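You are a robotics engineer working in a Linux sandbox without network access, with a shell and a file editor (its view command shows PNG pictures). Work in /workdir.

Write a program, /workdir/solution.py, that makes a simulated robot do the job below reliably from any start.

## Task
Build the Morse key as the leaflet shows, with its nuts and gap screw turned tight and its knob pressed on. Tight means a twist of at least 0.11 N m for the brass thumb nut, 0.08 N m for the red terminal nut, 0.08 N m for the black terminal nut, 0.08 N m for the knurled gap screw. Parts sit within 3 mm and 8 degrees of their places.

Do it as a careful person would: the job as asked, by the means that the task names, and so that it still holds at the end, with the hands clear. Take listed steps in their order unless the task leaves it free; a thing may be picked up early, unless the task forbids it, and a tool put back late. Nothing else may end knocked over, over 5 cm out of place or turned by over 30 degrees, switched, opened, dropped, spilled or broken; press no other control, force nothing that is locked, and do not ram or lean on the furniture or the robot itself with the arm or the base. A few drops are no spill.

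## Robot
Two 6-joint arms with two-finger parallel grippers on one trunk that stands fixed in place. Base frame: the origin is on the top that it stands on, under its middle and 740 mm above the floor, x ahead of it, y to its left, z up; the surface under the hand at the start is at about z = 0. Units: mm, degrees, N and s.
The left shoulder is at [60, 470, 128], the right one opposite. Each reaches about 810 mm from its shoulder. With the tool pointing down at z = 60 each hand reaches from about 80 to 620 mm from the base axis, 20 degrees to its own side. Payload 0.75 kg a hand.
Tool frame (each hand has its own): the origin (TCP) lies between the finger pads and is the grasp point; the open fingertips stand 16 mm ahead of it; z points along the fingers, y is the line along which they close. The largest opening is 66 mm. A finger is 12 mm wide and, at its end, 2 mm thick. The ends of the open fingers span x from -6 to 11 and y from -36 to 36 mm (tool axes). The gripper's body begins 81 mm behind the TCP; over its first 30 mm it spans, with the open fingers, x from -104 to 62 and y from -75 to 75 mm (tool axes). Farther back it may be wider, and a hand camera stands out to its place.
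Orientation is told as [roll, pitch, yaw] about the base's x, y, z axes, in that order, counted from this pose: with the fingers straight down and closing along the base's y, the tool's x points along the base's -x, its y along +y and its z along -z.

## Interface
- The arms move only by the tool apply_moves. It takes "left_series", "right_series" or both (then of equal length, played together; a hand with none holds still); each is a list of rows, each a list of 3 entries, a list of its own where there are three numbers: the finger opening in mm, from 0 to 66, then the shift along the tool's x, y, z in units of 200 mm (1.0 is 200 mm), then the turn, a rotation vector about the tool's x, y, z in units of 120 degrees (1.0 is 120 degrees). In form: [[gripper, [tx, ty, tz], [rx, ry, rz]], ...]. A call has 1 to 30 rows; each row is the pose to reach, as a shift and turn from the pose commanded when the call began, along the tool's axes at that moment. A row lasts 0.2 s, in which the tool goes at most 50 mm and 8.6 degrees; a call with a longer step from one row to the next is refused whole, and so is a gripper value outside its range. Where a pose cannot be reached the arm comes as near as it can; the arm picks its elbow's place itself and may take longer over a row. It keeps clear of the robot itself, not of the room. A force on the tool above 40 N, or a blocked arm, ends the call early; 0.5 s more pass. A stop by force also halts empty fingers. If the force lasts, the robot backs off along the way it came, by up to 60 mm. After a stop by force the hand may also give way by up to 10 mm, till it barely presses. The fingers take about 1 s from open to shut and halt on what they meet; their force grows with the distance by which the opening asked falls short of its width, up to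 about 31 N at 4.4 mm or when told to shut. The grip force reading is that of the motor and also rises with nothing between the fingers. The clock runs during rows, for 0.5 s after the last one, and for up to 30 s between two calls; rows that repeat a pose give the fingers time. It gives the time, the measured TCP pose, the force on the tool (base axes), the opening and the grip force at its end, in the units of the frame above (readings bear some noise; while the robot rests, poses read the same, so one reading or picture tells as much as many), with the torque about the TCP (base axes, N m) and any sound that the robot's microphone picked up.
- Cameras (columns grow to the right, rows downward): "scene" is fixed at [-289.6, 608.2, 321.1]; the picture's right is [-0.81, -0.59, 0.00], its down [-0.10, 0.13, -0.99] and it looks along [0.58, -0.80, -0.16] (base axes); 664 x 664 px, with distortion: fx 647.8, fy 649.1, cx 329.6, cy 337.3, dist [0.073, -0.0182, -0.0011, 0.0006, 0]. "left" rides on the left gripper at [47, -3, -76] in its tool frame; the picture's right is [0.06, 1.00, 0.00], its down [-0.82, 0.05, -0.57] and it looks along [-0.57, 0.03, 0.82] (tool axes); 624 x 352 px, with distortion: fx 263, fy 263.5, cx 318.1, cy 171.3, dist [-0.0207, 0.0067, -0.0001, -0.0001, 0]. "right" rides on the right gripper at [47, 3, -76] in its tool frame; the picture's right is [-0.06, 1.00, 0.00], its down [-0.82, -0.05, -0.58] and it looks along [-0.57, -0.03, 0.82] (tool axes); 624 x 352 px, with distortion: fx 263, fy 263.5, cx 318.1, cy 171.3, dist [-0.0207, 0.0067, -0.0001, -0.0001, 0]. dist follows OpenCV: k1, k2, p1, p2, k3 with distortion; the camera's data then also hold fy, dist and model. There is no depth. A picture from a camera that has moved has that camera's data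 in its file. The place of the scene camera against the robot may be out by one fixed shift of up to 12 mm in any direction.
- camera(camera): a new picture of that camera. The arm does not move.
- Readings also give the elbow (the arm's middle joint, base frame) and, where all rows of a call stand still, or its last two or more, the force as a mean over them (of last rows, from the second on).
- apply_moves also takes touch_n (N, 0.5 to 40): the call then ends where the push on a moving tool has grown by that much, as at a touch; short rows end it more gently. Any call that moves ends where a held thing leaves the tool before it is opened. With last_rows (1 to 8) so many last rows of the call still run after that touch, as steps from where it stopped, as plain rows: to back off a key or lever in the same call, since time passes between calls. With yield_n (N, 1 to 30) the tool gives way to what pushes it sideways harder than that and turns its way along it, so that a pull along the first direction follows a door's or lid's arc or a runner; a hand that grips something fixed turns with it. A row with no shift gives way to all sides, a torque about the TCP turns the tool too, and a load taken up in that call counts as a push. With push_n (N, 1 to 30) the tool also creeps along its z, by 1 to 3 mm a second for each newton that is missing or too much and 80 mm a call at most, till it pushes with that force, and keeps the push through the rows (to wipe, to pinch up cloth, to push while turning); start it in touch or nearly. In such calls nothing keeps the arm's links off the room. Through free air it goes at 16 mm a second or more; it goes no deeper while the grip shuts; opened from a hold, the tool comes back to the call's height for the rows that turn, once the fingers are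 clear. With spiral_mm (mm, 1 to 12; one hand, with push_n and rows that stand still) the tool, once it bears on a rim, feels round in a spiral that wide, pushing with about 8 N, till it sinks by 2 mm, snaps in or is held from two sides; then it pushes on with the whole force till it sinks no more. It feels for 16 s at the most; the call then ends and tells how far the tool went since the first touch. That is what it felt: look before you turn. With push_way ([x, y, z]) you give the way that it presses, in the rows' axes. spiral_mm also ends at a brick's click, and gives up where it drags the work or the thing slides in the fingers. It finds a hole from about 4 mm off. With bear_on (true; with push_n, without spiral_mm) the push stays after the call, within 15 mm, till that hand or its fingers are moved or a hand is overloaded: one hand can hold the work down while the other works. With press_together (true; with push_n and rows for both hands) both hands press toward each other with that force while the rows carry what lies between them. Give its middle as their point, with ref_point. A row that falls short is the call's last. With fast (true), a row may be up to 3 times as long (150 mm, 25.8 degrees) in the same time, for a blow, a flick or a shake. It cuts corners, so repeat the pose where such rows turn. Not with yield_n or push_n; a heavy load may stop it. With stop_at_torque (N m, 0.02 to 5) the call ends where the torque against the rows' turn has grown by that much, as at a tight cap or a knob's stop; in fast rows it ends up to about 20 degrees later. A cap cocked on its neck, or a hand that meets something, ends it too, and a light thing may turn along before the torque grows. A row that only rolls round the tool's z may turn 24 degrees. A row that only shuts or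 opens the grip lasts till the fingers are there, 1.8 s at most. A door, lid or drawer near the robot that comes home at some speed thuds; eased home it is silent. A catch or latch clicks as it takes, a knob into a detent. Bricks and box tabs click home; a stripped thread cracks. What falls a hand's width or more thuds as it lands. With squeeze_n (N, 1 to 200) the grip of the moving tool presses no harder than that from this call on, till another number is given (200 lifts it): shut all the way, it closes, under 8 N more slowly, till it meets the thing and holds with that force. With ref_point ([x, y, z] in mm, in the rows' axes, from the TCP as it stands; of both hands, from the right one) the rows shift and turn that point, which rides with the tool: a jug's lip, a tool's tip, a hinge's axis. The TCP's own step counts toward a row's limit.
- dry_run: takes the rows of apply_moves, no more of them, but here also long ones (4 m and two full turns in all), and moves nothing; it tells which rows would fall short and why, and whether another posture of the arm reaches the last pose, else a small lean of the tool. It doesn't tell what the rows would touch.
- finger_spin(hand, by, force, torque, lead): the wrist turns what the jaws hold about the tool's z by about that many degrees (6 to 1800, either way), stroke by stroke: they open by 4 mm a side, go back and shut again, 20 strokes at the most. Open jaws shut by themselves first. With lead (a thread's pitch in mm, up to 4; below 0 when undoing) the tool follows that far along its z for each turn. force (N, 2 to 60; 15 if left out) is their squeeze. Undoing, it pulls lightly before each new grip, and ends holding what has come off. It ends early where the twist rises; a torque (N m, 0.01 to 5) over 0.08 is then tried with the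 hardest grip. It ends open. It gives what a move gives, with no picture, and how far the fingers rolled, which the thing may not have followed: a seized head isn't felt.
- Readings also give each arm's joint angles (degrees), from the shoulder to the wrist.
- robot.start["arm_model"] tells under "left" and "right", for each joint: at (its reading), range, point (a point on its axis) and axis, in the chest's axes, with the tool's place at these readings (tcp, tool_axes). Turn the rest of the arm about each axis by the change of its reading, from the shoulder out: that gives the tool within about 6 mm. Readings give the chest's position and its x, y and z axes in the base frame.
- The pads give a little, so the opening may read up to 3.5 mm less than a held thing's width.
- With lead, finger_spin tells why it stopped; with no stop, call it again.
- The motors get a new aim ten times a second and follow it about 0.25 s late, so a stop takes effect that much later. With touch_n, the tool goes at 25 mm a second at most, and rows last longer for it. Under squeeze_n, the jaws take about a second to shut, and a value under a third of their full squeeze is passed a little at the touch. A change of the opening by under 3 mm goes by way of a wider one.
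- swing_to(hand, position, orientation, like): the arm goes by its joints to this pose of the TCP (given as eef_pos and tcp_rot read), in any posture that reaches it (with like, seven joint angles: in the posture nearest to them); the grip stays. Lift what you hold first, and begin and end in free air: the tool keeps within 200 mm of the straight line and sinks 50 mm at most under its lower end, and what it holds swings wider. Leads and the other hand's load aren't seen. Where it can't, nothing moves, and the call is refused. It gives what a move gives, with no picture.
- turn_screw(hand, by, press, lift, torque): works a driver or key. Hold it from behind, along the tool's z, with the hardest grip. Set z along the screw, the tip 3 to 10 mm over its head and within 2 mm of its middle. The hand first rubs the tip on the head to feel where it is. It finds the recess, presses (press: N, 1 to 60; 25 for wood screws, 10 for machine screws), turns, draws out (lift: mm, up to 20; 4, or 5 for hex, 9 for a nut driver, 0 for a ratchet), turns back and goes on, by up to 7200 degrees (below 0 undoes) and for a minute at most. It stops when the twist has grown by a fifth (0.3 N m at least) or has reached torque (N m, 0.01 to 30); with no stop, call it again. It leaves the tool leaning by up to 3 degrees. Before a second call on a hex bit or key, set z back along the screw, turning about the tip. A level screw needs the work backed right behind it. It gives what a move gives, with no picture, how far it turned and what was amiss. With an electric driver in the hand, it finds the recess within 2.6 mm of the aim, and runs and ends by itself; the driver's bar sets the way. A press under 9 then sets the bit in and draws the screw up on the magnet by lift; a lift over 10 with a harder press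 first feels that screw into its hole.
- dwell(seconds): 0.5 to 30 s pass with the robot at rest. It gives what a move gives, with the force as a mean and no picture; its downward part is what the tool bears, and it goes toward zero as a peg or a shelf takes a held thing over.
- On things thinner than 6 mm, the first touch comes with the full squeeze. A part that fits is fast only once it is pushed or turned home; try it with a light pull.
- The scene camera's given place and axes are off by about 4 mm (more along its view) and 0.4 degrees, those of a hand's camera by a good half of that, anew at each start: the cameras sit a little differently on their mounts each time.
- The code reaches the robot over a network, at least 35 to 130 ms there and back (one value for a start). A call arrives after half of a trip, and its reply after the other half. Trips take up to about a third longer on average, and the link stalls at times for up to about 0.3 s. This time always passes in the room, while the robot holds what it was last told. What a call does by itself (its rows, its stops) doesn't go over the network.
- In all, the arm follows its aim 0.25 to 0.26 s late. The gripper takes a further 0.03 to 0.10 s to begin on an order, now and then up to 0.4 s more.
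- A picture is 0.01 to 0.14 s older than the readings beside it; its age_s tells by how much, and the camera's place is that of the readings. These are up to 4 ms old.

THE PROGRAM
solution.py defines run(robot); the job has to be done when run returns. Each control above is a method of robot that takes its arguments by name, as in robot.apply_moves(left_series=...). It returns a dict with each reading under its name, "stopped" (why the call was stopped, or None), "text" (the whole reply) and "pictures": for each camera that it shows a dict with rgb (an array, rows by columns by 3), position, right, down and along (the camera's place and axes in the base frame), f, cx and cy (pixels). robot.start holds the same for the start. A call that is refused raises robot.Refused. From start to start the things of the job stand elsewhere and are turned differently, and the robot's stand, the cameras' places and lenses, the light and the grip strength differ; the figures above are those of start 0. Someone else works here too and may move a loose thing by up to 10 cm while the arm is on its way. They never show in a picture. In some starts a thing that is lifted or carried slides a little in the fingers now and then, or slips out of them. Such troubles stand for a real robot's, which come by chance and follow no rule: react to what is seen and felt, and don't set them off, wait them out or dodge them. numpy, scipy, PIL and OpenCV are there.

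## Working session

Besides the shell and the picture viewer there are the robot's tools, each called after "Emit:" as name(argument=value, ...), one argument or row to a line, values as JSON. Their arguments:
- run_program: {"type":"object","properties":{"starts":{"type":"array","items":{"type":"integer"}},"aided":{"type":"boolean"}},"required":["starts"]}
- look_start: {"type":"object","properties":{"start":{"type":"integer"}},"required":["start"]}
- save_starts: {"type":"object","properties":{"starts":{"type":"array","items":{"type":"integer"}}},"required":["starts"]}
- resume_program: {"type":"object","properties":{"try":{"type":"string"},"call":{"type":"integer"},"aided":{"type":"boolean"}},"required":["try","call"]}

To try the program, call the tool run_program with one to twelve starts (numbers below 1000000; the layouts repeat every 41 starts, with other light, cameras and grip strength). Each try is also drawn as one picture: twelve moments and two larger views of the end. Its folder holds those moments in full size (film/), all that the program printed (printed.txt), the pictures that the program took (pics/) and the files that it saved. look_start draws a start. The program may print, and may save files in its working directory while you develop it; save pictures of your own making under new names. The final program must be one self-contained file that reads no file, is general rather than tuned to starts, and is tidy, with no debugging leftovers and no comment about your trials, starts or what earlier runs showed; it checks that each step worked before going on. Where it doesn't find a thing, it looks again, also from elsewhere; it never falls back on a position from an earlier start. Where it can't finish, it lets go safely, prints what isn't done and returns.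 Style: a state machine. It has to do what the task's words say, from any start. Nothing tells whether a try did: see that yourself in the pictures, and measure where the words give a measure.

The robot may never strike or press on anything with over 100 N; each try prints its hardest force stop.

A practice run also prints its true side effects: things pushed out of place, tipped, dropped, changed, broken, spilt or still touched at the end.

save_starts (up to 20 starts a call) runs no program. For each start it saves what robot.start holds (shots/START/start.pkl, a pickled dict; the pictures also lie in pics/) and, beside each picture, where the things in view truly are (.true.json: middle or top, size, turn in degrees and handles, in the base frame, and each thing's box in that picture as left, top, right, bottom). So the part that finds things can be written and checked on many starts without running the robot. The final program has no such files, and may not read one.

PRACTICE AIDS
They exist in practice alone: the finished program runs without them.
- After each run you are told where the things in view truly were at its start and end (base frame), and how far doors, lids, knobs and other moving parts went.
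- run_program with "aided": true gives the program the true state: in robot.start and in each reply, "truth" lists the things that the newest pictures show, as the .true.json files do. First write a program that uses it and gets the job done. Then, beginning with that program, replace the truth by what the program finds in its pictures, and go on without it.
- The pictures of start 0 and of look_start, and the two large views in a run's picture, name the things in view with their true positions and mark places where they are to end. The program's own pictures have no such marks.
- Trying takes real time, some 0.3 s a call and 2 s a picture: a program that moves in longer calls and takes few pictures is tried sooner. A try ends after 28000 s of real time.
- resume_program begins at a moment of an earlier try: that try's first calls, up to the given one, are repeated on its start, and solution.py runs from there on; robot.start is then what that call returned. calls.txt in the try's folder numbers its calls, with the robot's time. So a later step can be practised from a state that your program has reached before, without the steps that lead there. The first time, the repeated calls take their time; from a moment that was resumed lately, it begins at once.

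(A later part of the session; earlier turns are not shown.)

```bash
cd /workdir; cat src/37_chart.py src/38_rest.py
```

```text
# ------------------------------------------------------------------ the table from above

CELL = 2.0
TABLE_AREA = (10, -540), (690, 540)


def patch(size, yaw=0.0):
    """A round or oblong patch as a table of cells."""
    span = int(np.hypot(*size) / 2 / CELL) + 1
    along, across = np.abs(np.tensordot(turn([0, 0, -yaw])[:2, :2], np.mgrid[-span:span + 1, -span:span + 1] * CELL, 1))
    if size[0] == size[1]:
        outside = np.hypot(along, across) - size[0] / 2
    else:
        outside = np.maximum(along - size[0] / 2, across - size[1] / 2)
    return np.float32(np.clip(0.5 - outside / CELL, 0, 1))


def morphed(table, operation, radius):
    size = 2 * int(radius / CELL) + 1
    return cv2.morphologyEx(np.float32(table), operation, cv2.getStructuringElement(cv2.MORPH_ELLIPSE, (size, size)))


def covers(kind, at, place, margin):
    """Whether a part at this level pose stands on that place, seen from above."""
    return bool(np.all(np.abs(carry(inv(at), place)[:2]) < np.array(kind.size) / 2 + margin))


class Grid:
    """A rectangle of the table in square cells, in which parts are sought."""

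    def __init__(self, low, high):
        self.low = np.array(low[:2], float)
        self.count = np.round((np.array(high[:2]) - self.low) / CELL).astype(int)
        self.places = np.float32(np.moveaxis(np.indices(self.count), 0, -1) * CELL + self.low)

    def cells(self, points):
        cells = np.clip(np.round((np.asarray(points)[..., :2] - self.low) / CELL), 0, self.count - 1).astype(int)
        return cells[..., 0], cells[..., 1]

    def blend(self, views, tables, height):
        """The mean of what the views' tables hold at this height, and where any of them sees."""
        points = np.dstack([self.places, np.full(self.count, height, np.float32)])
        sums = 0
        for view, table in zip(views, tables):
            weight = (300 ** 2 / np.square(points - view.camera[:3, 3]).sum(axis=2)) ** 2
            layers = np.dstack([table, np.ones_like(view.clear)]) * view.clear[..., None]
            sums = sums + weight[..., None] * view.sample(layers, points)
        return np.float32(sums[..., :-1] / np.maximum(sums[..., -1:], 1e-6)), sums[..., -1] > 0.02

    @staticmethod
    def evidence(view, kind, known):
        """For each pixel: one or two measures of the chance that it shows such a part, then that it shows a floor."""
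        picture, shows = view.picture, view.picture.shows
        if kind is plate:
            return np.dstack([shows[..., [BLACK, BRASS, RED]].sum(axis=2), shows[..., GREEN]])
        own = shows[..., kind.stuff]
        if kind.stuff in (BRASS, STEEL):
            own = np.maximum(own, 0.7 * picture.glare)
        if kind.stuff == STEEL:
            own = np.maximum(own, 0.6 * picture.odd) * (1 - 0.6 * shows[..., TABLE])
        if kind.stuff == BLUE:
            own = picture.bluish
        own = own * ~view.cover(known, 2, without=None if kind.stuff == BLACK else PLATE)
        measures = [own * ~picture.paper, 0.75 * own] if kind.stuff == STEEL else [own]
        return np.dstack(measures + [np.maximum(shows[..., GREEN] + shows[..., TABLE], view.cover(known, 1))])

    def find(self, views, kind, known=(), count=10, height=None):
        """The likeliest places of such a part, apart from the known things, as (score, level pose of its patch)."""
        height = height or BOARD_TOP / 2 + kind.stand + kind.level
        shown, seen = self.blend(views, [self.evidence(view, kind, known) for view in views], height)
        layers = np.float32(np.dstack([shown, np.ones(self.count)]) * seen[..., None])
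        yaws, scores = np.arange(0, 1 if kind.round else 180, 6), []
        for yaw in yaws:
            patches = [patch(np.add(kind.size, more), yaw) for more in (-2, 4, 12, 32)]
            inner, close, rim, far = (cv2.filter2D(layers, -1, kernel, borderType=cv2.BORDER_CONSTANT)
                                      for kernel in patches)
            rim, far = rim - close, far - rim
            score = inner / np.maximum(inner[..., -1:], 0.7 * patches[0].sum()) - 1.5 * rim / (rim[..., -1:] + 1)
            scores.append(score[..., :-2].max(axis=2) * np.clip(2.5 * far[..., -2] / (far[..., -1] + 1) - 0.25, 0, 1))
        scores, yaws = np.max(scores, axis=0), yaws[np.argmax(scores, axis=0)]
        found = []
        while len(found) < count and scores.max() > 0.12:
            cell = np.unravel_index(scores.argmax(), scores.shape)
            found.append((float(scores[cell]), level_pose([*self.places[cell], height], yaws[cell])))
            scores[np.linalg.norm(self.places - self.places[cell], axis=2) < 0.55 * kind.size[0] + 8] = 0
        return found


def share_out(found, needed):
    """Let the surest sightings claim their places; a sighting on a place that another part claims counts less."""
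    claims = []
    sightings = [(score + kind.size[0] / 400, kind, at) for kind in found for score, at in found[kind]]
    for _, kind, at in sorted(sightings, key=lambda sighting: -sighting[0]):
        free = not any(covers(other, there, at[:3, 3], 5) for other, there in claims)
        if free and sum(other is kind for other, _ in claims) < needed[kind]:
            claims.append((kind, at))

    def claimed(at):
        return any(covers(other, there, at[:3, 3], 5) for other, there in claims if there is not at)

    return {kind: sorted(((score - 0.5 * claimed(at), at) for score, at in found[kind]), key=lambda s: -s[0])
            for kind in found}


def depth_in(mask):
    return CELL * cv2.distanceTransform(np.uint8(mask), cv2.DIST_L2, 5)


class Chart(Grid):
    """The table as the survey shows it: the board, mounds for the big things around it, and the small clutter."""

    def __init__(self, views):
        super().__init__(*TABLE_AREA)
        shown, seen = self.blend(views, [view.picture.shows[..., [GREEN, TABLE]] for view in views], BOARD_TOP)
        patches = np.uint8(morphed(shown[..., 0] > 0.5, cv2.MORPH_OPEN, 8))
        _, labels, sizes, _ = cv2.connectedComponentsWithStats(patches)
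        board = np.zeros(self.count, np.uint8)
        if len(sizes) > 1:
            green = np.argwhere(labels == 1 + sizes[1:, cv2.CC_STAT_AREA].argmax())[:, ::-1]
            cv2.fillConvexPoly(board, np.int32(16 * cv2.boxPoints(cv2.minAreaRect(np.float32(green)))), 1, shift=4)
        self.inside = depth_in(board) - depth_in(1 - board) + BOARD_RIM
        self.floor = np.float32(BOARD_TOP * (self.inside > 0))
        self.clutter = np.zeros(self.count, np.float32)
        self.note_clutter(shown, seen)
        big = morphed((self.clutter > 0.5) & (self.inside < -8), cv2.MORPH_OPEN, 20)
        self.ground = np.maximum(self.floor, np.minimum(1.8 * depth_in(morphed(big, cv2.MORPH_CLOSE, 44)), 160))
        self.reliefs = []
        self.label = self.find_label()

    def find_label(self):
        """Where a long strip lies along the board's rim: its lettering looks much like a small steel part."""
        strips = [cv2.morphologyEx(self.clutter, cv2.MORPH_OPEN, np.uint8(patch((56, 3), yaw) > 0.5))
                  for yaw in range(0, 180, 5)]
        return morphed((np.max(strips, axis=0) > 0.4) & (np.abs(self.inside - 12) < 12), cv2.MORPH_DILATE, 8) > 0

    def note_clutter(self, shown, seen):
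        bare = np.where(self.inside > 0, shown[..., 0], shown[..., 1])
        clutter = morphed(seen & (bare < 0.4) & (np.abs(self.inside) > 6), cv2.MORPH_OPEN, 2)
        self.clutter[seen] = cv2.GaussianBlur(clutter, (0, 0), 1.3)[seen]

    def refresh(self, view, part):
        """Take in what a near view shows around a part."""
        bare = np.maximum(view.picture.shows[..., [GREEN, TABLE]], view.cover([part.body], 4)[..., None])
        shown, seen = self.blend([view], [bare], self.floor[self.cells(part.at[:3, 3])] + 8)
        self.note_clutter(shown, seen & (np.linalg.norm(self.places - part.at[:2, 3], axis=2) < 90))

    def stamp(self, kind, at):
        """Count the place of a part as clutter, however little it stands out."""
        self.clutter[np.linalg.norm(self.places - at[:2, 3], axis=2) < kind.size[1] / 2 + 2] = 1

    def may_hold(self, place):
        """Whether a part could lie here: within reach, and not amid some big thing."""
        return norm(place[:2]) < 615 and self.ground[self.cells(place)] < 75

    def raise_bodies(self, bodies):
        """Work out how high things stand, with these (shape, pose) pairs among them."""
        relief = self.ground.copy()
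        pieces = [carry(at, solid.points) for shape, at in bodies for solid in shape.solids]
        for points in sorted(pieces, key=lambda points: points[:, 2].max()):
            corners = cv2.convexHull(np.int32(16 * (points[:, :2] - self.low)[:, ::-1] / CELL))
            cv2.fillConvexPoly(relief, corners, float(points[:, 2].max()), shift=4)
        relief = np.maximum(relief, self.ground)
        self.reliefs = np.array([morphed(relief, cv2.MORPH_DILATE, radius) for radius in (0, 4, 10)])

    def depths(self, points):
        """How deep these points dip into things, and into things made wider by 4 and by 10 mm."""
        rows, columns = self.cells(points)
        return (self.reliefs[:, rows, columns] - points[:, 2]).max(axis=1).clip(0)

    def crowding(self, points):
        """From 0 to 2: how much these points stand among clutter."""
        cells = self.cells(points)
        low = np.clip((self.floor[cells] + 38 - points[:, 2]) / 10, 0, 1)
        return (self.clutter[cells] * low).max() + (self.clutter[cells] * low).sum() / (low.sum() + 1)


# ------------------------------------------------------------------ loose parts

@dataclass
class Part:
    """A loose part with its pose and the covariance of that."""

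    kind: Kind
    at: np.ndarray
    doubt: np.ndarray
    score: float = 0.0      # how much of its outline the last view bore out, against how much it didn't
    quality: float = 0.0    # the share of its outline that the last view bore out

    @property
    def body(self):
        return self.kind.shape_at(self.at), self.at

    @property
    def tilt(self):
        return angle_between(self.at[:3, 2], UP)

    @property
    def middle(self):
        return carry(self.at, [0, 0, self.kind.middle])

    @property
    def bottom(self):
        return carry(self.at, self.kind.shape.points)[:, 2].min()

    @property
    def top(self):
        """The height of its upper side over its middle, roughly."""
        points = carry(self.at, self.kind.shape.solids[0].points if self.kind.stand else self.kind.shape.points)
        if self.tilt > 55 or not self.kind.stand:
            return points[:, 2].max()
        return self.middle[2] + self.kind.middle / self.at[2, 2]

    def seen(self, view, known):
        """The part as this view corrects it."""
        fit = view.fit(*self.body, self.doubt + spread_of([0.5, 0.5, 0.4, 0.1, 0.1, 0.1]), known)
        return Part(self.kind, fit.place, fit.doubt, fit.score, fit.quality)

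    def grounded(self, floor):
        """The part, given that it rests on this floor."""
        gain = self.doubt[2] / (self.doubt[2, 2] + 1)
        at = nudged(self.at, gain * (floor - self.bottom))
        return Part(self.kind, at, self.doubt - np.outer(gain, self.doubt[2]), self.score)


def resting(kind, tilt, yaw, floor, view, spot):
    """The pose of a part that is seen on that spot, at rest on that floor with its top leaning toward that yaw."""
    at = pose(axes=turn([0, 0, yaw]) @ turn([0, tilt, 0]))
    at[2, 3] = floor - carry(at, kind.shape.points)[:, 2].min()
    middle = carry(at, [0, 0, kind.level if tilt < 45 else kind.middle if tilt < 135 else kind.level / 3])
    return shifted(at, view.at_height(spot, middle[2]) - middle)


def floor_under(view, kind, spot, chart, key):
    """The height of what a part that is seen on this spot rests on, and the doubt in that."""
    top = key[2, 3] + PLATE.points[:, 2].max()
    if kind.round and covers(plate, key, view.at_height(spot, top + kind.level), -4):
        return top, 2
    inside = chart.inside[chart.cells(spot)]
    if abs(inside) < 7:
        return BOARD_TOP / 2 + 0.8 * kind.stand, 4
    return BOARD_TOP * (inside > 0) + 0.8 * kind.stand, 4 if kind.stand else 1


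def guesses(view, kind, sighting, chart, known):
    """For each tilt at which such a part can rest, the pose that best explains a sighting. known[0] is the base."""
    spot = sighting[:3, 3]
    floor, unsure = floor_under(view, kind, spot, chart, known[0][1])
    for tilt in kind.tilts:
        lying = 0 < tilt < 135
        if kind.round:
            yaws = range(0, 360, 30) if lying else [0]
        else:
            yaws = heading(sighting[:3, 0]) + np.arange(0, kind.period, 180)
        shift, turning = (2, 12 if lying else 0.1) if kind.round else (4, 4)
        doubt = spread_of([shift, shift, unsure, 1, 1, turning])
        ways = [Part(kind, resting(kind, tilt, yaw, floor, view, spot), doubt).seen(view, known) for yaw in yaws]
        yield max(ways, key=lambda part: belief(view, part) if kind.round else part.score)


def sightings_around(view, kind, spot, reach, known, height=None):
    """The likeliest places of such a part within this reach of a spot, as (score, level pose)."""
    side = reach + kind.size[0] / 2 + 20
    found = Grid(spot - side, spot + side).find([view], kind, known, height=height)
    return [(score, at) for score, at in found if norm((at[:3, 3] - spot)[:2]) < reach]


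def leanings(view, kind, sighting, chart, known):
    """Poses in which a flat part may have come down: on the floor, propped on something, or on top of the key."""
    key = known[0][1]
    if kind.round:
        turns = [(0, 0, 0)] + [(0, tilt, yaw) for tilt in (35, 65) for yaw in range(0, 360, 45)]
    else:
        turns = [(roll, pitch, end) for end in range(0, kind.period, 180)
                 for roll, pitch in ((0, 0), (40, 0), (-40, 0), (85, 0), (-85, 0), (0, 15), (0, -15))]
    for height in (14, 35, 55):
        spot = view.at_height(sighting[:3, 3], height)
        if height > 14 and not covers(plate, key, spot, 25):
            continue
        nearby = sightings_around(view, kind, spot, 45, known, height)
        seed = nearby[0][1] if nearby else pose(spot, sighting[:3, :3])
        for axes in seed[:3, :3] @ Rotation.from_euler("xyz", turns, degrees=True).as_matrix():
            at = pose(seed[:3, 3] - kind.middle * axes[:, 2], axes)
            part = Part(kind, at, spread_of([5, 5, 7, 12, 12, 0.1 if kind.round else 6])).seen(view, known)
            floor = chart.floor[chart.cells(part.middle)]
            if height == 14:
                part = part.grounded(floor).seen(view, known)
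            if abs(part.bottom - floor) < 5 or (covers(plate, key, part.middle, 0) and part.bottom > floor):
                yield part


def roughness(view, middle):
    """How much a small level patch about this point differs from a smooth shading."""
    places = np.mgrid[-4:4:21j, -4:4:21j].reshape(2, -1).T
    places = places[np.linalg.norm(places, axis=1) < 4]
    shade = view.shade(middle + np.pad(places, ((0, 0), (0, 1)))[None])[0]
    smooth = np.column_stack([np.ones(len(places)), places, places ** 2, places.prod(axis=1)])
    return np.percentile(np.abs(shade - smooth @ np.linalg.lstsq(smooth, shade, rcond=None)[0]), 96)


def flank(view, part):
    """For the side of a lying steel part: how much of it shows foreign colours, and how streaked it is lengthwise."""
    axis, radius = part.at[:3, 2], part.kind.size[0] / 2
    across = unit(np.cross(axis, view.camera[:3, 3] - part.middle))
    angles, lengths = np.meshgrid(np.radians(np.linspace(-45, 45, 15)), np.linspace(-3.5, 3, 9))
    side = np.dstack([radius * np.sin(angles), radius * np.cos(angles), lengths])
    side = part.middle + side @ [across, np.cross(across, axis), axis]
    foreign = view.sample(view.picture.shows[..., [GREEN, BLACK, BRASS, RED, WOOD, BLUE]].sum(axis=2), side)
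    shade = view.shade(side)
    return foreign.mean(), shade.mean(axis=0).std() - shade.std(axis=0).mean()


def missing_holes(view, part):
    """At how many of the part's holes the view shows plain metal."""
    holes = [carry(part.at, solid.points.mean(axis=0)) for solid in part.kind.shape.solids if solid.stuff == HOLE]
    metal = view.picture.shows[..., part.kind.stuff]
    return sum(view.sample(metal, [[hole]]).item() > 0.5 and roughness(view, hole) < 0.06 for hole in holes)


def belief(view, part):
    """How well a view bears out the way in which a part rests. Most stand upright; a stud is smooth only underneath."""
    against = 2 * (part.tilt > 45)
    if part.kind.stuff == STEEL and 45 < part.tilt < 135:
        foreign, streaks = flank(view, part)
        against += 30 * max(foreign - 0.6, 0) + np.clip(200 * (0.05 - streaks), 0, 14) * (part.kind is stud)
    if part.kind.stand:
        against += 30 * missing_holes(view, part) + 0.2 * abs(part.score) * (part.tilt > 7)
    if part.kind is stud:
        rough = roughness(view, part.middle + 5.5 * UP) - 0.07 * (130 / norm(part.middle - view.camera[:3, 3])) ** 2
        against += np.clip(300 * (rough if part.tilt > 135 else -rough), 0, 12)
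    return part.score - against


def identify(view, kind, sighting, chart, known):
    """The way of resting that best explains a sighting as a part of this kind, and the belief in it."""
    ways = list(guesses(view, kind, sighting, chart, known))
    if kind.stand and (ways[0].quality < 0.45 or missing_holes(view, ways[0])):
        propped = list(leanings(view, kind, sighting, chart, known))
        ways = [part for part in ways + propped if part.quality > 0.33] or ways
    lettering = kind.stuff == STEEL and chart.label[chart.cells(sighting[:3, 3])]
    merits = [belief(view, part) - lettering * (9 if part.tilt > 45 else 2) for part in ways]
    return max(zip(ways, merits), key=lambda guess: guess[1])


def reconsidered(views, part, chart, known, margin):
    """The part as it is, or in another way of resting if near views bear that out better by this margin."""
    def weighed(guess):
        total = 0.0
        for view in views:
            guess = guess.seen(view, known)
            total += belief(view, guess)
        return guess, total

    kind, near = part.kind, views[-1]
    if not kind.stand:
        top = carry(part.at, [0, 0, kind.level if part.tilt < 45 else kind.middle])
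        rivals = [guess for guess in guesses(near, kind, pose(top), chart, known)
                  if angle_between(guess.at[:3, 2], part.at[:3, 2]) > 45]
    elif part.quality < 0.3 or missing_holes(near, part):
        sightings = sightings_around(near, kind, part.middle, 45, known)[:2]
        rivals = [identify(near, kind, at, chart, known)[0] for _, at in sightings]
        rivals = [guess for guess in rivals if norm(guess.middle - part.middle) > 5 or abs(guess.tilt - part.tilt) > 12]
        margin *= 3
    else:
        return part
    as_it_is = part, max(weighed(part)[1] + margin, len(views))
    return max([as_it_is, *map(weighed, rivals)], key=lambda guess: guess[1])[0]


def clamped(part, hand):
    """A part in the frame of the hand that has shut on it: the fingers centre it and line it up with their pads."""
    at = inv(hand) @ part.at
    middle = carry(at, [0, 0, part.kind.middle]) * [1, 0, 1]
    along = 2 if part.kind.round else 0
    axes = swing(at[:3, along], at[:3, along] * [1, 0, 1]) @ at[:3, :3]
    doubt = turned_spread(part.doubt, inv(hand)) * np.outer(*[[1, 0, 1, 0, 0, 0]] * 2)
    doubt += spread_of([0.3, 0.2, 0.3, 0.5, 1.5, 0.3])
    return Part(part.kind, pose(middle - part.kind.middle * axes[:, 2], axes), doubt)
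```

```bash
cd /workdir; cat src/27_kinds.py src/28_palette.py; cat dv.py | head -150
```

```text
@dataclass(frozen=True, eq=False)
class Kind:
    """What is known of a sort of part. Its frame has z up from its underside, and x along it if it is long."""

    name: str
    shape: Shape
    stuff: int
    size: tuple             # length and width of the patch that it shows from above
    level: float            # height of that patch over its underside
    middle: float = 0.0     # height of the middle of its widest piece
    tips: float = 0.0       # height of the fingertips when it is held upright
    width: float = 0.0      # the opening that holds it
    tilts: tuple = (0,)     # the tilts at which it can rest
    steady: float = 0.0     # a tilt from which it falls back upright
    stand: float = 0.0      # height of the supports on which it is laid out
    period: int = 15        # the turn after which it looks the same

    @property
    def round(self):
        return self.size[0] == self.size[1]

    @cached_property
    def lying(self):
        """Its shape when it lies: steel then shows by its edges alone, and polished brass in its own colour."""
        steel = self.stuff == STEEL
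        solids = [solid for solid in self.shape.solids if solid.stuff == HOLE or np.ptp(solid.points[:, 2]) > 1]
        stuffs = [MIRROR if steel else self.stuff if solid.stuff == MIRROR else solid.stuff for solid in solids]
        return Shape(*(Solid(solid.points, stuff, steel) for solid, stuff in zip(solids, stuffs)))

    def shape_at(self, at):
        return self.lying if abs(at[2, 2]) < 0.6 else self.shape


spring = Kind("coil spring", SPRING, BLUE, (12, 12), 9, 6.8, 4.5, 12.1, (0, 90), 16)
stud = Kind("contact stud", STUD, STEEL, (13, 13), 11, 6.0, 5.8, 12.2, (0, 90, 180), 20)
lever = Kind("lever", LEVER, BRASS, (146, 13), 7, 5.0, 0.5, 11.6, stand=10, period=360)
bridge = Kind("bridge", BRIDGE, BRASS, (76, 24), 4, 3.3, 0.5, 23.3, stand=9, period=180)
thumb_nut = Kind("brass thumb nut", THUMB_NUT, BRASS, (19, 19), 12, 8.5, 4.5, 17.8, (0, 90, 180), 18)
gap_screw = Kind("gap screw", GAP_SCREW, STEEL, (17, 17), 30, 26.3, 22.5, 16.5, (0, 73, 90, 180))
disc = Kind("finger disc", DISC, BLACK, (44, 44), 2, 1.9, -1.5, 43.2, stand=10)
knob = Kind("knob", KNOB, BLACK, (28, 28), 19, 20.0, 14.0, 27.5, (0, 74, 175), 10)
black_nut = Kind("black terminal nut", BLACK_NUT, BLACK, (18, 18), 11, 7.5, 4.5, 16.8, (0, 90, 180), 20)
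red_nut = Kind("red terminal nut", RED_NUT, RED, (18, 18), 11, 7.5, 4.5, 16.8, (0, 90, 180), 20)
plate = Kind("base", BASE, BLACK, (200, 92), 22, period=360)


@dataclass(frozen=True, eq=False)
class Step:
    """One part of the leaflet. Places and heights are in the frame of the key's base."""

    kind: Kind
    seat: tuple             # where its underside ends
    entry: float            # the height at which it meets its pin, ring or slot
    slides_to: float        # the height to which it slides before it is turned or pressed
    yaw: float = 0.0
    spin_tips: float = 0.0  # for a threaded part, the height of the fingertips while they turn it
    twist: float = 0.0      # and the twist at which it is tight
    on_lever: bool = False
    gives: float = 0.0      # how far the seat gives way under a part that misses its hole


STEPS = (Step(spring, (24, 0, 22), 30.7, 22),
         Step(stud, (56, 0, 22.5), 26.9, 22.5),
         Step(lever, (10, 0, 36), 42, 36),
         Step(bridge, (-16, 0, 47.4), 67, 47.4, yaw=90),
         Step(thumb_nut, (-16, -28, 54), 67, 59, spin_tips=60, twist=0.11),
         Step(thumb_nut, (-16, 28, 54), 67, 59, spin_tips=60, twist=0.11),
         Step(gap_screw, (-52, 0, 28.5), 45.7, 34.4, spin_tips=54.5, twist=0.08, on_lever=True, gives=4.5),
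         Step(disc, (71, 0, 45.7), 62, 45.7, on_lever=True),
         Step(knob, (71, 0, 49.5), 62, 51, on_lever=True),
         Step(black_nut, (-84, 32, 27.5), 39.8, 32.3, spin_tips=32, twist=0.08),
         Step(red_nut, (-84, -32, 27.5), 39.8, 32.3, spin_tips=32, twist=0.08))

# The colours of each stuff, once the board is balanced to BOARD_COLOUR: share, middle tone and spread of the tone.
BOARD_COLOUR = np.array([84.0, 110.0, 90.0])
PALETTE = [
    (GREEN, 0.8, (5.65, -0.084, 0.023), (0.22, 0.009, 0.006)),
    (GREEN, 0.2, (5.15, -0.080, 0.025), (0.25, 0.012, 0.008)),
    (TABLE, 0.7, (6.22, 0.018, 0.049), (0.20, 0.005, 0.006)),
    (TABLE, 0.3, (5.75, 0.020, 0.057), (0.25, 0.006, 0.008)),
    (BLACK, 0.25, (4.45, -0.045, 0.028), (0.28, 0.034, 0.016)),
    (BLACK, 0.45, (4.88, 0.010, 0.020), (0.20, 0.010, 0.010)),
    (BLACK, 0.3, (5.25, 0.005, 0.007), (0.30, 0.006, 0.006)),
    (BRASS, 0.6, (5.35, 0.076, 0.259), (0.60, 0.041, 0.042)),
    (BRASS, 0.1, (6.45, 0.040, 0.200), (0.12, 0.035, 0.045)),
    (BRASS, 0.3, (5.70, 0.107, 0.266), (0.30, 0.012, 0.018)),
    (RED, 0.65, (5.42, 0.379, 0.226), (0.35, 0.045, 0.028)),
    (RED, 0.35, (5.85, 0.214, 0.122), (0.30, 0.050, 0.030)),
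    (STEEL, 0.7, (5.85, 0.004, 0.019), (0.27, 0.006, 0.008)),
    (STEEL, 0.3, (6.44, 0.001, 0.005), (0.20, 0.005, 0.009)),
    (BLUE, 0.5, (4.79, -0.074, -0.067), (0.35, 0.024, 0.036)),
    (BLUE, 0.5, (5.32, -0.059, -0.070), (0.28, 0.016, 0.022)),
    (WOOD, 1.0, (5.70, 0.072, 0.150), (0.35, 0.014, 0.018)),
    (FINGER, 1.0, (4.72, 0.002, 0.031), (0.30, 0.014, 0.013)),
    (HOLE, 1.0, (4.5, 0.02, 0.1), (0.6, 0.1, 0.15)),
]
"dev wrapper: logs, overlays, checkpoints"
import sys,os,pickle,time,traceback,zlib
sys.path.insert(0,'/workdir')
import lib
from lib import *
from devrun import Rec,P,U
np.set_printoptions(precision=1,suppress=True,linewidth=200)
KN=dict(stud=stud,spring=spring,thumb=thumb_nut,gap=gap_screw,knob=knob,red=red_nut,black=black_nut,disc=disc,lever=lever,bridge=bridge)
G=dict(rec=None,b=None,outs=[],pic=None,quiet=0)
def log(*a): print(*a,flush=True)
def truth(kind,near):
    T=G['rec'].truth
    if not T: return ''
    T=T['things'] if isinstance(T,dict) else T
    T=[t for t in T if any(k in t['name'] and K is kind for k,K in KN.items()) and 'morse' not in t['name']]
    if not T: return 'true:none'
    t=min(T,key=lambda t:norm(np.array(t['centre'][:2])-near[:2]));return f"true {t['centre']} z0 {t['foot_top_z'][0]} tilt {t['tilt']} yaw {t['yaw']}"
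def flush():
    if G['pic'] is not None:
        n,p=G['pic'];im=cv2.resize(np.uint8(p.rgb.clip(0,255)),None,fx=2,fy=2,interpolation=cv2.INTER_CUBIC)
        for o,c in G['outs']:
            for x,y in o.pixels*2+.5: cv2.circle(im,(int(round(x)),int(round(y))),0,c,-1)
        cv2.imwrite(f'v{n:04d}.jpg',im[...,::-1],[1,92])
    G['pic']=None;G['outs']=[]
def hook(cls,name):
    def deco(f):
        old=getattr(cls,name);setattr(cls,name,lambda *a,**k:f(old,*a,**k))
    return deco
@hook(Outline,'search')
def _(old,s,*a): G['ol']=s;return old(s,*a)
@hook(Fit,'refine')
def _(old,s,*a): old(s,*a);s.outline=G.get('ol')
@hook(Rig,'picture')
def _(old,s):
    flush();p=old(s);G['pic']=(G['rec'].n,p);return p
@hook(Rig,'fit_key')
def _(old,s,p,*a):
    at=s.key_in_camera(s.calibration.state);f=old(s,p,*a)
    if f.length: G['outs'].append((f.outline,(0,255,255)))
    G.setdefault('bq',[]).append(f'q{f.quality:.2f} n{f.length:.0f} {offset(at,f.at)[:3]}');return f
@hook(Rig,'learn_key')
def _(old,s,*a):
    G['bq']=[];old(s,*a);log(f'  [{G["rec"].n}] base',G['bq'][0],('-> '+G['bq'][-1]) if f'q{s.key_quality or 0:.2f}'!=G['bq'][0][:5] and s.key_quality else '')
@hook(Arm,'push')
def _(old,s,f): old(s,f);log(f'  push {f} z {s.hand[2,3]:.1f}',short(s))
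@hook(View,'fit')
def _(old,s,shape,*a):
    f=old(s,shape,*a);G['last']=f
    if f.length and not G['quiet']: G['outs'].append((f.outline,(255,0,255)))
    return f
@hook(Part,'seen')
def _(old,s,view,known):
    p=old(s,view,known)
    if not G['quiet']:
        if G.get('cases'): G['cases'][-1]['fits'].append((s.at,s.doubt,p.at,p.score))
        o=inv(G['b'].rig.key)@p.at;c=carry(p.at,[0,0,np.ptp(p.kind.shape.points[:,2])/2])
        log(f'  [{G["rec"].n}] seen s{p.score:.0f} q{G["last"].quality:.2f} d',offset(s.at,p.at)[:5],'c',c,f'tilt {p.tilt:.0f}',('key '+str(o[:3,3])) if abs(o[0,3])<100 and abs(o[1,3])<46 else '',truth(p.kind,c))
    return p
@hook(lib,'identify')
def _(old,view,kind,*a):
    G['quiet']+=1;p,m=old(view,kind,*a);G['quiet']-=1;c=carry(p.at,[0,0,np.ptp(kind.shape.points[:,2])/2])
    log(f'  [{G["rec"].n}] identify {kind.name} s{m:.0f} c',c,f'tilt {p.tilt:.0f} head {heading(p.at[:3,2] if p.tilt>45 else p.at[:3,0]):.0f}',truth(kind,c))
    f=view.fit(*p.body,spread_of([.01]*6),a[-1]);return p,m
@hook(Rig,'follow_lever')
def _(old,s,*a):
    G['last']=None;old(s,*a)
    for st,at in s.built.items():
        if st.kind is lever: log(f'  lever q{G["last"].quality:.2f} n{G["last"].length:.0f}',at[:3,3],turn_vector(at))
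@hook(Planner,'picking')
def _(old,s,part,*a):
    t=time.process_time();arm,grip,op=r=old(s,part,*a)
    if arm: h=part.at@grip;log(f'  plan {arm.side} yaw {heading(-h[:3,0]):.0f} lean {lean_of(h):.0f} grip {lean_of(grip):.0f} open {op:.0f} cost {s.strain(arm,h,op,True):.1f} joints',arm.calibration.angles(arm.side,h).round(),f'{time.process_time()-t:.1f}s')
    return r
@hook(Planner,'dragging')
def _(old,s,part):
    arm,h,way=r=old(s,part)
    if arm: log(f'  DRAG {arm.side} yaw {heading(-h[:3,0]):.0f} lean {lean_of(h):.0f} way',way,'top',carry(h,THUMB));G.setdefault('sb',[]).append(f'{G["rec"].n}:DRAG')
    return r
@hook(Planner,'extracting')
def _(old,s,part):
    arm,h,op=r=old(s,part)
    if arm: log(f'  EXTRACT {arm.side} yaw {heading(-h[:3,0]):.0f} lean {lean_of(h):.0f} open {op:.0f} cost {s.strain(arm,h,op,True):.1f}');G.setdefault('sb',[]).append(f'{G["rec"].n}:EXTRACT')
    return r
@hook(Planner,'setting_down')
def _(old,s,arm,kind,grip):
    at=old(s,arm,kind,grip);h=at@grip;log('  set down at',at[:3,3],f'tilt {angle_between(at[:3,2],UP):.0f} lean {lean_of(h):.0f} cost {s.strain(arm,h,kind.width+17,True):.1f}',arm.calibration.angles(arm.side,h).round());return at
def short(a): return f"P{a.pressing:.0f} lead {a.lead:.0f} tilt {norm(offset(a.hand,G.get('goal',a.hand))[3:5]):.1f}"
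for nm in('settle','bear_down'):
    @hook(Arm,nm)
    def _(old,s,hand,point,*a,nm=nm):
        G['goal']=hand;n=G['rec'].n;old(s,hand,point,*a);log(f'  [{G["rec"].n}] {nm} x{G["rec"].n-n} miss',s.miss(hand,point),short(s),f'{s.side[0]}{s.angles[2]:.0f}')
@hook(Arm,'stir')
def _(old,s,h,p,r): old(s,h,p,r);log(f'  stir {r} h {G["b"].height():.1f} miss',s.miss(h,p)[:2],short(s))
@hook(Arm,'shut')
def _(old,s,q): old(s,q);log(f'  [{G["rec"].n}] shut gap {s.gap}')
@hook(Arm,'roll')
def _(old,s,to,*a,**k):
    r=old(s,to,*a,**k)
    if k: log(f'  [{G["rec"].n}] roll {k["stop_at_torque"]} stop {r} at {s.angles[5]:.0f} gap {s.gap} Tz {G["rec"].log[-2 if r else -1][2][s.side+"_wrist_torque"][2]} tips',carry(inv(G['b'].rig.key)@s.hand,TIP))
    return r
@hook(Arm,'note')
def _(old,s,reply):
    for l in reply.get('text','').splitlines():
        if 'heard' in l: log('  ##',l)
    return old(s,reply)
@hook(Builder,'set_back')
def _(old,s,why,*a,**k):
    G.setdefault('sb',[]).append(f'{G["rec"].n}:{why[:46]}');old(s,why,*a,**k)
@hook(lib,'reconsidered')
def _(old,views,part,*a):
    G['quiet']+=1;p=old(views,part,*a);G['quiet']-=1
    if p is not part: log(f'  RECONSIDERED tilt {part.tilt:.0f} -> {p.tilt:.0f} head {heading(p.at[:3,2]):.0f} s{p.score:.0f}')
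    return p
@hook(Rig,'look')
def _(old,s,*a):
    v=old(s,*a);b=G['b'];arm=s.arm
    G.setdefault('cases',[]).append(dict(n=G['rec'].n,state=G.get('state'),shot=len(G['rec'].log)-1,side=arm.side,bal=arm.balance,cam=v.camera,gap=arm.gap,tool=v.own[0][1],key=s.key,hand=arm.hand,
        step=STEPS.index(b.step),built=[(STEPS.index(k),at) for k,at in s.built.items()],truth=G['rec'].truth,fits=[],held=b.held is not None,fastened=b.fastened))
    return v
def now(): return next((r['time'] for _,_,r in reversed(G['rec'].log) if r.get('time') is not None),0)
def start_no(): return int(os.getcwd().split('start')[-1].split('_')[0].split('/')[0])
def toss(b):
    "let the held part fall on the way to its seat"
    rig,arm=b.rig,b.rig.arm;rng=np.random.default_rng(G['rec'].n);here=rig.aloft(arm.hand,TRAVEL_HEIGHT);way=(rig.seat(b.step)-here)[:3,3]*[1,1,0]
    a=shifted(here,way*rng.uniform(0,.4));arm.move(here,a);arm.opening=min(arm.gap+12,66.)
    arm.play(arm.chain.line(arm.aim,arm.calibration.angles(arm.side,shifted(a,unit(way)*45)),15.),rests=1);log('  TOSSED at',a[:3,3].round());G.setdefault('sb',[]).append(f'{G["rec"].n}:TOSS')
    return State.RECOVER
def final(rec):
    T=rec.truth;T=(T['things'] if isinstance(T,dict) else T) or []
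    return T
def main(robot,resume=None,patch=None,until=None,tosses=(),most=None):
    tosses=list(tosses)
    if most: Builder.MOST_STATES=most
    out=sys.stdout;sys.stdout=open('log.txt','w');rec=G['rec']=Rec(robot,resume[1] if resume else 0);trail=[]
    try:
        if resume:
            u=U(open(f'/workdir/runs/{resume[0]}/ck_{resume[1]}.pkl','rb'));u.robot=rec;b,state=u.load();b.refused=robot.Refused
            for k,v in dict(fumbles=0,drags=0,unsure=[]).items(): b.__dict__.setdefault(k,v)
            b.rig.sounds=[]
            if not hasattr(b.rig.chart,'label'): b.rig.chart.label=b.rig.chart.find_label()
            for a in b.rig.arms: a.sounds=b.rig.sounds
        else: b,state=Builder(rec),State.SURVEY
        G['b']=b
        if patch: state=patch(b,state) or state
        while state is not State.DONE:
            name=b.step.kind.name if b.todo else '-'
            log(f'[{rec.n}] t={now():.0f} {name}: {state.name}');trail.append(name.split()[0][:3].upper()+':' if state is State.SEEK and b.states==0 else '');trail.append(state.name[:3].lower()+' ' if state.name not in('NEXT',) else '')
            if state.name in('SEEK','INSERT','TIGHTEN','SET_DOWN','CHECK') and b.planner:
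                keep=b.shots,b.refused;b.shots,b.refused=[],None;save(b,state,rec.n);b.shots,b.refused=keep
            if state is State.SURVEY or state is State.CHART: pass
```

```bash
cd /workdir; ls runs/049_start342 | head; grep -n "BRASS\|brass" runs/049_start342/log.txt | head -5; tail -80 runs/049_start342/log.txt | cut -c1-190
```

```text
calls.txt
cases.pkl
ck_103.pkl
ck_119.pkl
ck_137.pkl
ck_138.pkl
ck_153.pkl
ck_174.pkl
ck_175.pkl
ck_193.pkl
10:  sightings {'coil spri': [(0.51, 502, 96), (0.46, 402, 272)], 'contact s': [(0.81, 482, 188), (0.4, 220, -114)], 'lever': [(0.59, 484, -58), (0.33, 546, -122)], 'bridge': [(0.83, 416, 130), (0.34, 580, -180)], 'brass thu': [(0.83, 384, 218), (0.61, 260, 240)], 'gap screw': [(0.86, 200, -266), (0.47, 470, 190)], 'finger di': [(0.89, 448, -234), (-0.09, 134, 16)], 'knob': [(0.53, 132, 20), (0.14, 202, -494)], 'black ter': [(0.76, 274, -80), (0.21, 388, -432)], 'red termi': [(0.78, 124, -102), (0.13, 158, 336)]}
169:[217] t=332 brass thumb nut: SEEK
171:  [219] identify brass thumb nut s15 c [390.  216.1  15.9] tilt 0 head 0 true [390.0, 213.0, 16.0] z0 9.0 tilt 0 yaw 144.0
172:[219] t=338 brass thumb nut: GRASP
184:[232] t=360 brass thumb nut: INSERT
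[600] t=851 brass thumb nut: SET_DOWN
  set down at [262.   18.   22.7] tilt 112 lean 37 cost 1.5 [-73.  20. 111.  48.  20. -67.]
  [604] settle x2 miss [ 0.  -0.5 -1. ] P1 lead 4 tilt 1.3 l111
  [607] bear_down x3 miss [ 0.5 -0.1  2. ] P1 lead 4 tilt 1.5 l112
  push -2 z 28.9 P-2 lead 1 tilt 1.4
[610] t=867 brass thumb nut: SEEK
  [612] base q0.55 n862 [-0.3  0.2 -0.1] 
  [612] identify brass thumb nut s14 c [262.6  16.1  18. ] tilt 90 head 137 true [262.0, 14.0, 18.0] z0 5.0 tilt 90 yaw 44.0
[612] t=870 brass thumb nut: GRASP
  plan left yaw 137 lean 36 grip 54 open 35 cost 1.5 joints [-75.  20. 112.  50.  21. 109.] 0.6s
  [615] base q0.59 n553 [ 0.2 -0.  -0.2] 
  [615] seen s20 q0.67 d [ 0.3  0.1 -0.1 -0.2 -0.2] c [263.   16.3  17.8] tilt 91  true [262.0, 14.0, 18.0] z0 5.0 tilt 90 yaw 44.0
  [617] base q0.54 n644 [-0.4  0.2 -0. ] 
  [617] seen s14 q0.55 d [ 0.   0.   0.  -0.2 -0.1] c [263.   16.3  17.8] tilt 91  true [262.0, 14.0, 18.0] z0 5.0 tilt 90 yaw 44.0
  [620] settle x3 miss [ 0.4 -0.6  0.4] P0 lead 3 tilt 0.9 l113
  [623] settle x3 miss [-0.5  0.4 -0.9] P0 lead 4 tilt 1.1 l114
  [624] shut gap 17.3
  [625] base q0.44 n570 [-0.   0.2  0.2] 
  [625] seen s7 q0.41 d [-0.  -0.  -0.3 -0.6 -0.6] c [263.7  16.8  17.9] tilt 92  true [262.0, 14.0, 18.0] z0 5.0 tilt 90 yaw 45.0
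  [625] seen s8 q0.43 d [ 0.2 -0.1 -1.4 -0.2 -0.2] c [263.9  16.6  16.8] tilt 91  true [262.0, 14.0, 18.0] z0 5.0 tilt 90 yaw 45.0
[626] t=895 brass thumb nut: SET_DOWN
  set down at [262.   18.   11.2] tilt 18 lean 36 cost 1.4 [-60.  21. 110. -46.  22.  71.]
  [629] settle x2 miss [-0.1  0.4 -0.7] P-0 lead 3 tilt 0.7 l111
  [632] bear_down x3 miss [-0.7  1.6  0. ] P3 lead 7 tilt 1.1 l111
  push -2 z 31.0 P-2 lead 1 tilt 1.2
[635] t=910 brass thumb nut: SEEK
  [637] base q0.59 n826 [-0.4  0.   0.1] 
  [637] identify brass thumb nut s12 c [263.4  14.1  15.7] tilt 180 head 101 true [261.0, 13.0, 16.0] z0 9.0 tilt 0 yaw 157.0
[637] t=913 brass thumb nut: GRASP
  plan left yaw 90 lean 30 grip 150 open 35 cost 2.1 joints [ -61.   22.  107.  -31.   26. -124.] 1.1s
  [639] base q0.64 n827 [-0.6  0.3  0. ] 
  [639] seen s13 q0.44 d [-0.6  1.2  0.3 -0.  -0. ] c [262.9  15.3  16. ] tilt 180  true [261.0, 13.0, 16.0] z0 9.0 tilt 0 yaw 157.0
  [641] base q0.47 n577 [-0.3  0.3  0.1] 
  [641] seen s8 q0.35 d [ 0.   0.2 -0.4 -0.  -0. ] c [262.9  15.5  15.6] tilt 180  true [261.0, 13.0, 16.0] z0 9.0 tilt 0 yaw 157.0
  [644] settle x3 miss [-0.4 -0.1 -0.1] P0 lead 4 tilt 0.8 l107
  [646] settle x2 miss [ 0.1  0.7 -0.6] P2 lead 4 tilt 0.6 l108
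  [647] shut gap 17.3
  [648] base q0.36 n626 [-0.2  0.   0.6] 
  [648] seen s7 q0.31 d [-0.1  0.3 -0.2  0.1  0. ] c [260.8  15.7  15.9] tilt 180  true [259.0, 13.0, 16.0] z0 9.0 tilt 0 yaw 157.0
  [648] seen s7 q0.31 d [-0.1  0.3 -0.4 -0.7  0. ] c [260.8  15.7  15.7] tilt 179  true [259.0, 13.0, 16.0] z0 9.0 tilt 0 yaw 157.0
[649] t=937 brass thumb nut: SET_DOWN
  set down at [262.   18.   20.9] tilt 102 lean 48 cost 2.7 [-57.  21. 117. -90.  22. 116.]
  [654] settle x3 miss [-0.4 -0.7  0.8] P-1 lead 3 tilt 0.9 l118
  [658] bear_down x4 miss [-1.2  0.7  1.2] P3 lead 7 tilt 1.7 l118
  push -2 z 27.5 P-3 lead 1 tilt 2.0
[661] t=955 brass thumb nut: SEEK
  [663] base q0.57 n827 [-0.6 -0.  -0.1] 
  [663] identify brass thumb nut s10 c [263.   12.4  17.8] tilt 90 head 89 true [261.0, 10.0, 18.0] z0 5.0 tilt 90 yaw -1.0
[663] t=960 brass thumb nut: GRASP
  plan left yaw 89 lean 36 grip 54 open 35 cost 1.5 joints [ -59.   21.  111.  -49.   22. -105.] 0.6s
  [666] base q0.60 n847 [-0.5  0.3  0. ] 
  [666] seen s16 q0.60 d [-0.2  0.2  0.  -0.3  0. ] c [262.8  12.5  17.8] tilt 90  true [261.0, 10.0, 18.0] z0 5.0 tilt 90 yaw -1.0
  [668] base q0.49 n689 [ 0.1 -0.1  0.1] 
  [668] seen s14 q0.52 d [ 0.2 -0.1 -0.4  0.  -0. ] c [262.9  12.4  17.5] tilt 90  true [261.0, 10.0, 18.0] z0 5.0 tilt 90 yaw -1.0
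  [672] settle x4 miss [ 0.4 -0.5  0.3] P-0 lead 4 tilt 0.8 l112
  [673] settle x1 miss [ 0.5 -0.4 -0.3] P-0 lead 3 tilt 0.6 l112
  [674] shut gap 17.0
  [675] base q0.33 n596 [-0.4 -0.1  0.5] 
  [675] seen s8 q0.43 d [ 0.3 -1.1 -0.  -0.6 -0. ] c [263.4  11.3  17.8] tilt 91  true [261.0, 9.0, 18.0] z0 6.0 tilt 90 yaw -1.0
  [675] seen s8 q0.43 d [-0.2 -1.3 -0.8 -0.2 -0. ] c [262.9  11.1  17. ] tilt 91  true [261.0, 9.0, 18.0] z0 6.0 tilt 90 yaw -1.0
[676] t=983 brass thumb nut: SET_DOWN
  set down at [262.   18.   11.2] tilt 18 lean 36 cost 1.4 [-60.  20. 110. -46.  23.  72.]
  [681] settle x3 miss [ 0.3 -0.3 -0.5] P0 lead 4 tilt 0.6 l111
  [685] bear_down x4 miss [0.1 1.5 0.5] P4 lead 8 tilt 1.2 l111
  push -2 z 31.1 P-2 lead 1 tilt 1.4
[688] t=1002 brass thumb nut: SEEK
  [690] base q0.56 n826 [-0.4 -0.1 -0. ] 
  [690] identify brass thumb nut s12 c [262.3  15.4  15.6] tilt 180 head 116 true [260.0, 14.0, 16.0] z0 9.0 tilt 0 yaw 156.0
[690] t=1005 brass thumb nut: GRASP
  plan left yaw 135 lean 30 grip 150 open 35 cost 2.1 joints [-73.  22. 108.  30.  25. 131.] 1.2s
  [692] base q0.63 n559 [-0.4  0.1 -0.3] 
  [692] seen s18 q0.56 d [-0.2  1.1 -0.   0.   0. ] c [262.1  16.5  15.6] tilt 180  true [260.0, 14.0, 16.0] z0 9.0 tilt 0 yaw 156.0
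  [694] base q0.58 n675 [ 0.3 -0.1 -0. ] 
  [694] seen s24 q0.59 d [-0.1  0.2 -0.5  0.  -0. ] c [261.9  16.7  15.1] tilt 180  true [260.0, 14.0, 16.0] z0 9.0 tilt 0 yaw 156.0
  [697] settle x3 miss [ 0.3 -0.  -0.8] P0 lead 4 tilt 1.0 l108
  [701] settle x4 miss [-0.   1.  -1.1] P4 lead 6 tilt 1.2 l109
  [702] shut gap 17.0
  [703] base q0.48 n600 [-0.3  0.4  0. ] 
  [703] seen s16 q0.45 d [-0.2  0.  -0.1  0.   0. ] c [259.5  13.8  15.1] tilt 180  true [258.0, 12.0, 16.0] z0 9.0 tilt 0 yaw 157.0
  [703] seen s16 q0.45 d [-0.2  0.1 -0.1 -0.6 -0.6] c [259.5  13.8  15. ] tilt 179  true [258.0, 12.0, 16.0] z0 9.0 tilt 0 yaw 157.0
```

```bash
cd /workdir; grep -n "identify brass\|set down\|RECONS" runs/049_start342/log.txt | cut -c1-170 | head -50; cat src/25_models.py; python3 - <<'E'
import cv2,numpy as np
ims=[cv2.imread(f'runs/049_start342/v{n:04d}.jpg') for n in (690,694)]
print(ims[0].shape)
cv2.imwrite('pics/a.png',np.vstack(ims))
E
```

```text
64:  set down at [260.  12.   9.] tilt 0 lean 0 cost 0.0 [-68.  34.  80.   0.  65. 160.]
171:  [219] identify brass thumb nut s15 c [390.  216.1  15.9] tilt 0 head 0 true [390.0, 213.0, 16.0] z0 9.0 tilt 0 yaw 144.0
254:  [482] identify brass thumb nut s11 c [268.  240.6   9.2] tilt 90 head 96 true [270.0, 238.0, 9.0] z0 -4.0 tilt 90 yaw 6.0
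268:  set down at [262.   16.   18.3] tilt 90 lean 1 cost 0.0 [-67.  32.  81.   0.  63.  -4.]
274:  [505] identify brass thumb nut s14 c [257.4  23.2  17.8] tilt 90 head 120 true [256.0, 21.0, 18.0] z0 5.0 tilt 90 yaw 28.0
288:  set down at [262.   18.   11.2] tilt 18 lean 41 cost 1.9 [-58.  21. 114. -66.  22. -86.]
294:  [534] identify brass thumb nut s13 c [262.1  15.1  15.7] tilt 180 head 124 true [260.0, 14.0, 16.0] z0 9.0 tilt 0 yaw -113.0
308:  set down at [262.   18.   22.7] tilt 112 lean 37 cost 1.5 [-73.  20. 111.  47.  20. -66.]
314:  [561] identify brass thumb nut s14 c [264.7  13.7  18. ] tilt 90 head 138 true [264.0, 11.0, 18.0] z0 5.0 tilt 90 yaw 44.0
328:  set down at [262.   20.   11.2] tilt 18 lean 35 cost 1.3 [ -60.   20.  111.  -44.   23. -110.]
334:  [586] identify brass thumb nut s12 c [262.3  17.   15.7] tilt 180 head 127 true [260.0, 16.0, 16.0] z0 9.0 tilt 0 yaw -158.0
348:  set down at [262.   18.   22.7] tilt 112 lean 37 cost 1.5 [-73.  20. 111.  48.  20. -67.]
354:  [612] identify brass thumb nut s14 c [262.6  16.1  18. ] tilt 90 head 137 true [262.0, 14.0, 18.0] z0 5.0 tilt 90 yaw 44.0
368:  set down at [262.   18.   11.2] tilt 18 lean 36 cost 1.4 [-60.  21. 110. -46.  22.  71.]
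374:  [637] identify brass thumb nut s12 c [263.4  14.1  15.7] tilt 180 head 101 true [261.0, 13.0, 16.0] z0 9.0 tilt 0 yaw 157.0
388:  set down at [262.   18.   20.9] tilt 102 lean 48 cost 2.7 [-57.  21. 117. -90.  22. 116.]
394:  [663] identify brass thumb nut s10 c [263.   12.4  17.8] tilt 90 head 89 true [261.0, 10.0, 18.0] z0 5.0 tilt 90 yaw -1.0
408:  set down at [262.   18.   11.2] tilt 18 lean 36 cost 1.4 [-60.  20. 110. -46.  23.  72.]
414:  [690] identify brass thumb nut s12 c [262.3  15.4  15.6] tilt 180 head 116 true [260.0, 14.0, 16.0] z0 9.0 tilt 0 yaw 156.0


def finger_pair(gap):
    """Both fingers in the tool's frame: the two wedges that end in the tips, and all that they hide."""
    def level(xs, ys, z, side):
        return [(x, side * (y + gap / 2), z) for x in xs for y in ys]

    wedges, roots = [], []
    for side in (-1, 1):
        knee = level((-16.4, 17.9), (3.9, 15.0), -26, side)
        wedges.append(Solid(level((-1.5, 8.3), (-0.2, 1.75), 15.6, side) + knee, FINGER, False))
        roots.append(Solid(knee + level((-20.8, 20.7), (4.5, 19), -38, side), FINGER, False))
        roots.append(Solid(level((-19.8, 19.7), (4.5, 18), -35, side) + level((-22.8, 25.2), (5, 21), -43, side)
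                           + level((-26.8, 27.2), (6, 22), -62, side), FINGER, False))
    return Shape(*wedges), Shape(*roots)


def base_shape():
    """The key's base; x runs from the terminals to the contact ring, z up from the board."""
    solids = [block((-100, 100), (-46, 46), (2.9, 22), BLACK, 3.7, 3.5),
              rod(10.5, 22, 23.7, RED, (-84, -32), creases=False),
              rod(4.8, 22, 28.7, BRASS, (-52, 0), sides=16),
              post(3.0, 22, 30.7, BRASS, (24, 0)),
              turned([(9.75, 22), (9.75, 25.9), (8.75, 26.9)], BRASS, (56, 0), creases=False)]
    for side in (-1, 1):
        solids += [block((-28, -4), sorted((9 * side, 36.9 * side)), (22, 47.4), BRASS),
                   post(2.35, 47.4, 67, BRASS, (-16, 28 * side)),
                   rod(6.95, 23.7, 27.5, BRASS, (-84, 32 * side), sides=6, axes=turn([0, 0, 30])),
                   post(2.5, 27.5, 39.8, BRASS, (-84, 32 * side))]
    return Shape(*solids)


BOARD_TOP, BOARD_RIM = 9.0, 4.0
TRUNK = Shape(rod(52, 0, 55, BLACK), rod(38, 0, 100, BLACK), rod(28, 0, 500, BLACK))
BASE = base_shape()
PLATE = BASE.solids[0]
SPRING = Shape(rod(6.25, 0, 13.6, BLUE, creases=False))
STUD = Shape(rod(6.5, 0, 11, MIRROR, creases=False), rod(2.5, 11, 13, STEEL, sides=12, creases=False),
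             mark(6.5, 11, STEEL), mark(6.5, 0, STEEL))
LEVER = Shape(block((-73, 72.7), (-6.1, 6.1), (0, 10), BRASS, 3.5),
              block((-31.6, -20.4), (-8.2, 8.2), (0, 10.02), BRASS, creases=False),
              rod(2.5, -17.4, 17.4, STEEL, (-26, 0, 9), sides=12, axes=turn([90, 0, 0]), creases=False),
              block((-28.3, -23.7), (-8.2, 8.2), (10, 10.1), STEEL, creases=False),
              post(3.0, 10, 26.2, STEEL, (61, 0)), mark(2.8, 10, at=(-62, 0)))
BRIDGE = Shape(block((-38, 38), (-12, 12), (0, 6.5), BRASS, 5), mark(2.9, 6.5, at=(28, 0)), mark(2.9, 6.5, at=(-28, 0)))
THUMB_NUT = Shape(rod(7.1, 0, 3.5, MIRROR, creases=False), rod(9.3, 3.5, 13.5, MIRROR, creases=False),
                  mark(9.3, 13.5, BRASS), mark(3.2, 13.55),
                  mark(9.3, 3.5, BRASS), mark(7.1, 0, BRASS), mark(3.2, -0.05))
GAP_SCREW = Shape(rod(2.5, 0, 18, MIRROR, sides=12, creases=False), rod(4, 18, 21, MIRROR, sides=12, creases=False),
                  rod(8.7, 21, 31.8, MIRROR, creases=False), mark(8.7, 31.8, STEEL), mark(8.7, 21, STEEL))
DISC = Shape(rod(22, 0, 3.8, BLACK, sides=36, creases=False))
KNOB = Shape(rod(8.8, 0, 15.3, BLACK, creases=False),
             turned([(13.5, 15.3), (14.5, 20.8), (14.5, 21.9), (12, 25.5), (3, 28)], BLACK, creases=False))
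KNOB_HEIGHT = KNOB.points[:, 2].max()
BLACK_NUT, RED_NUT = (Shape(turned([(8.95, 0), (8.95, 12.4), (7.4, 16.8)], stuff, creases=False), mark(3.0, 0))
                      for stuff in (BLACK, RED))
(704, 1248, 3)
```

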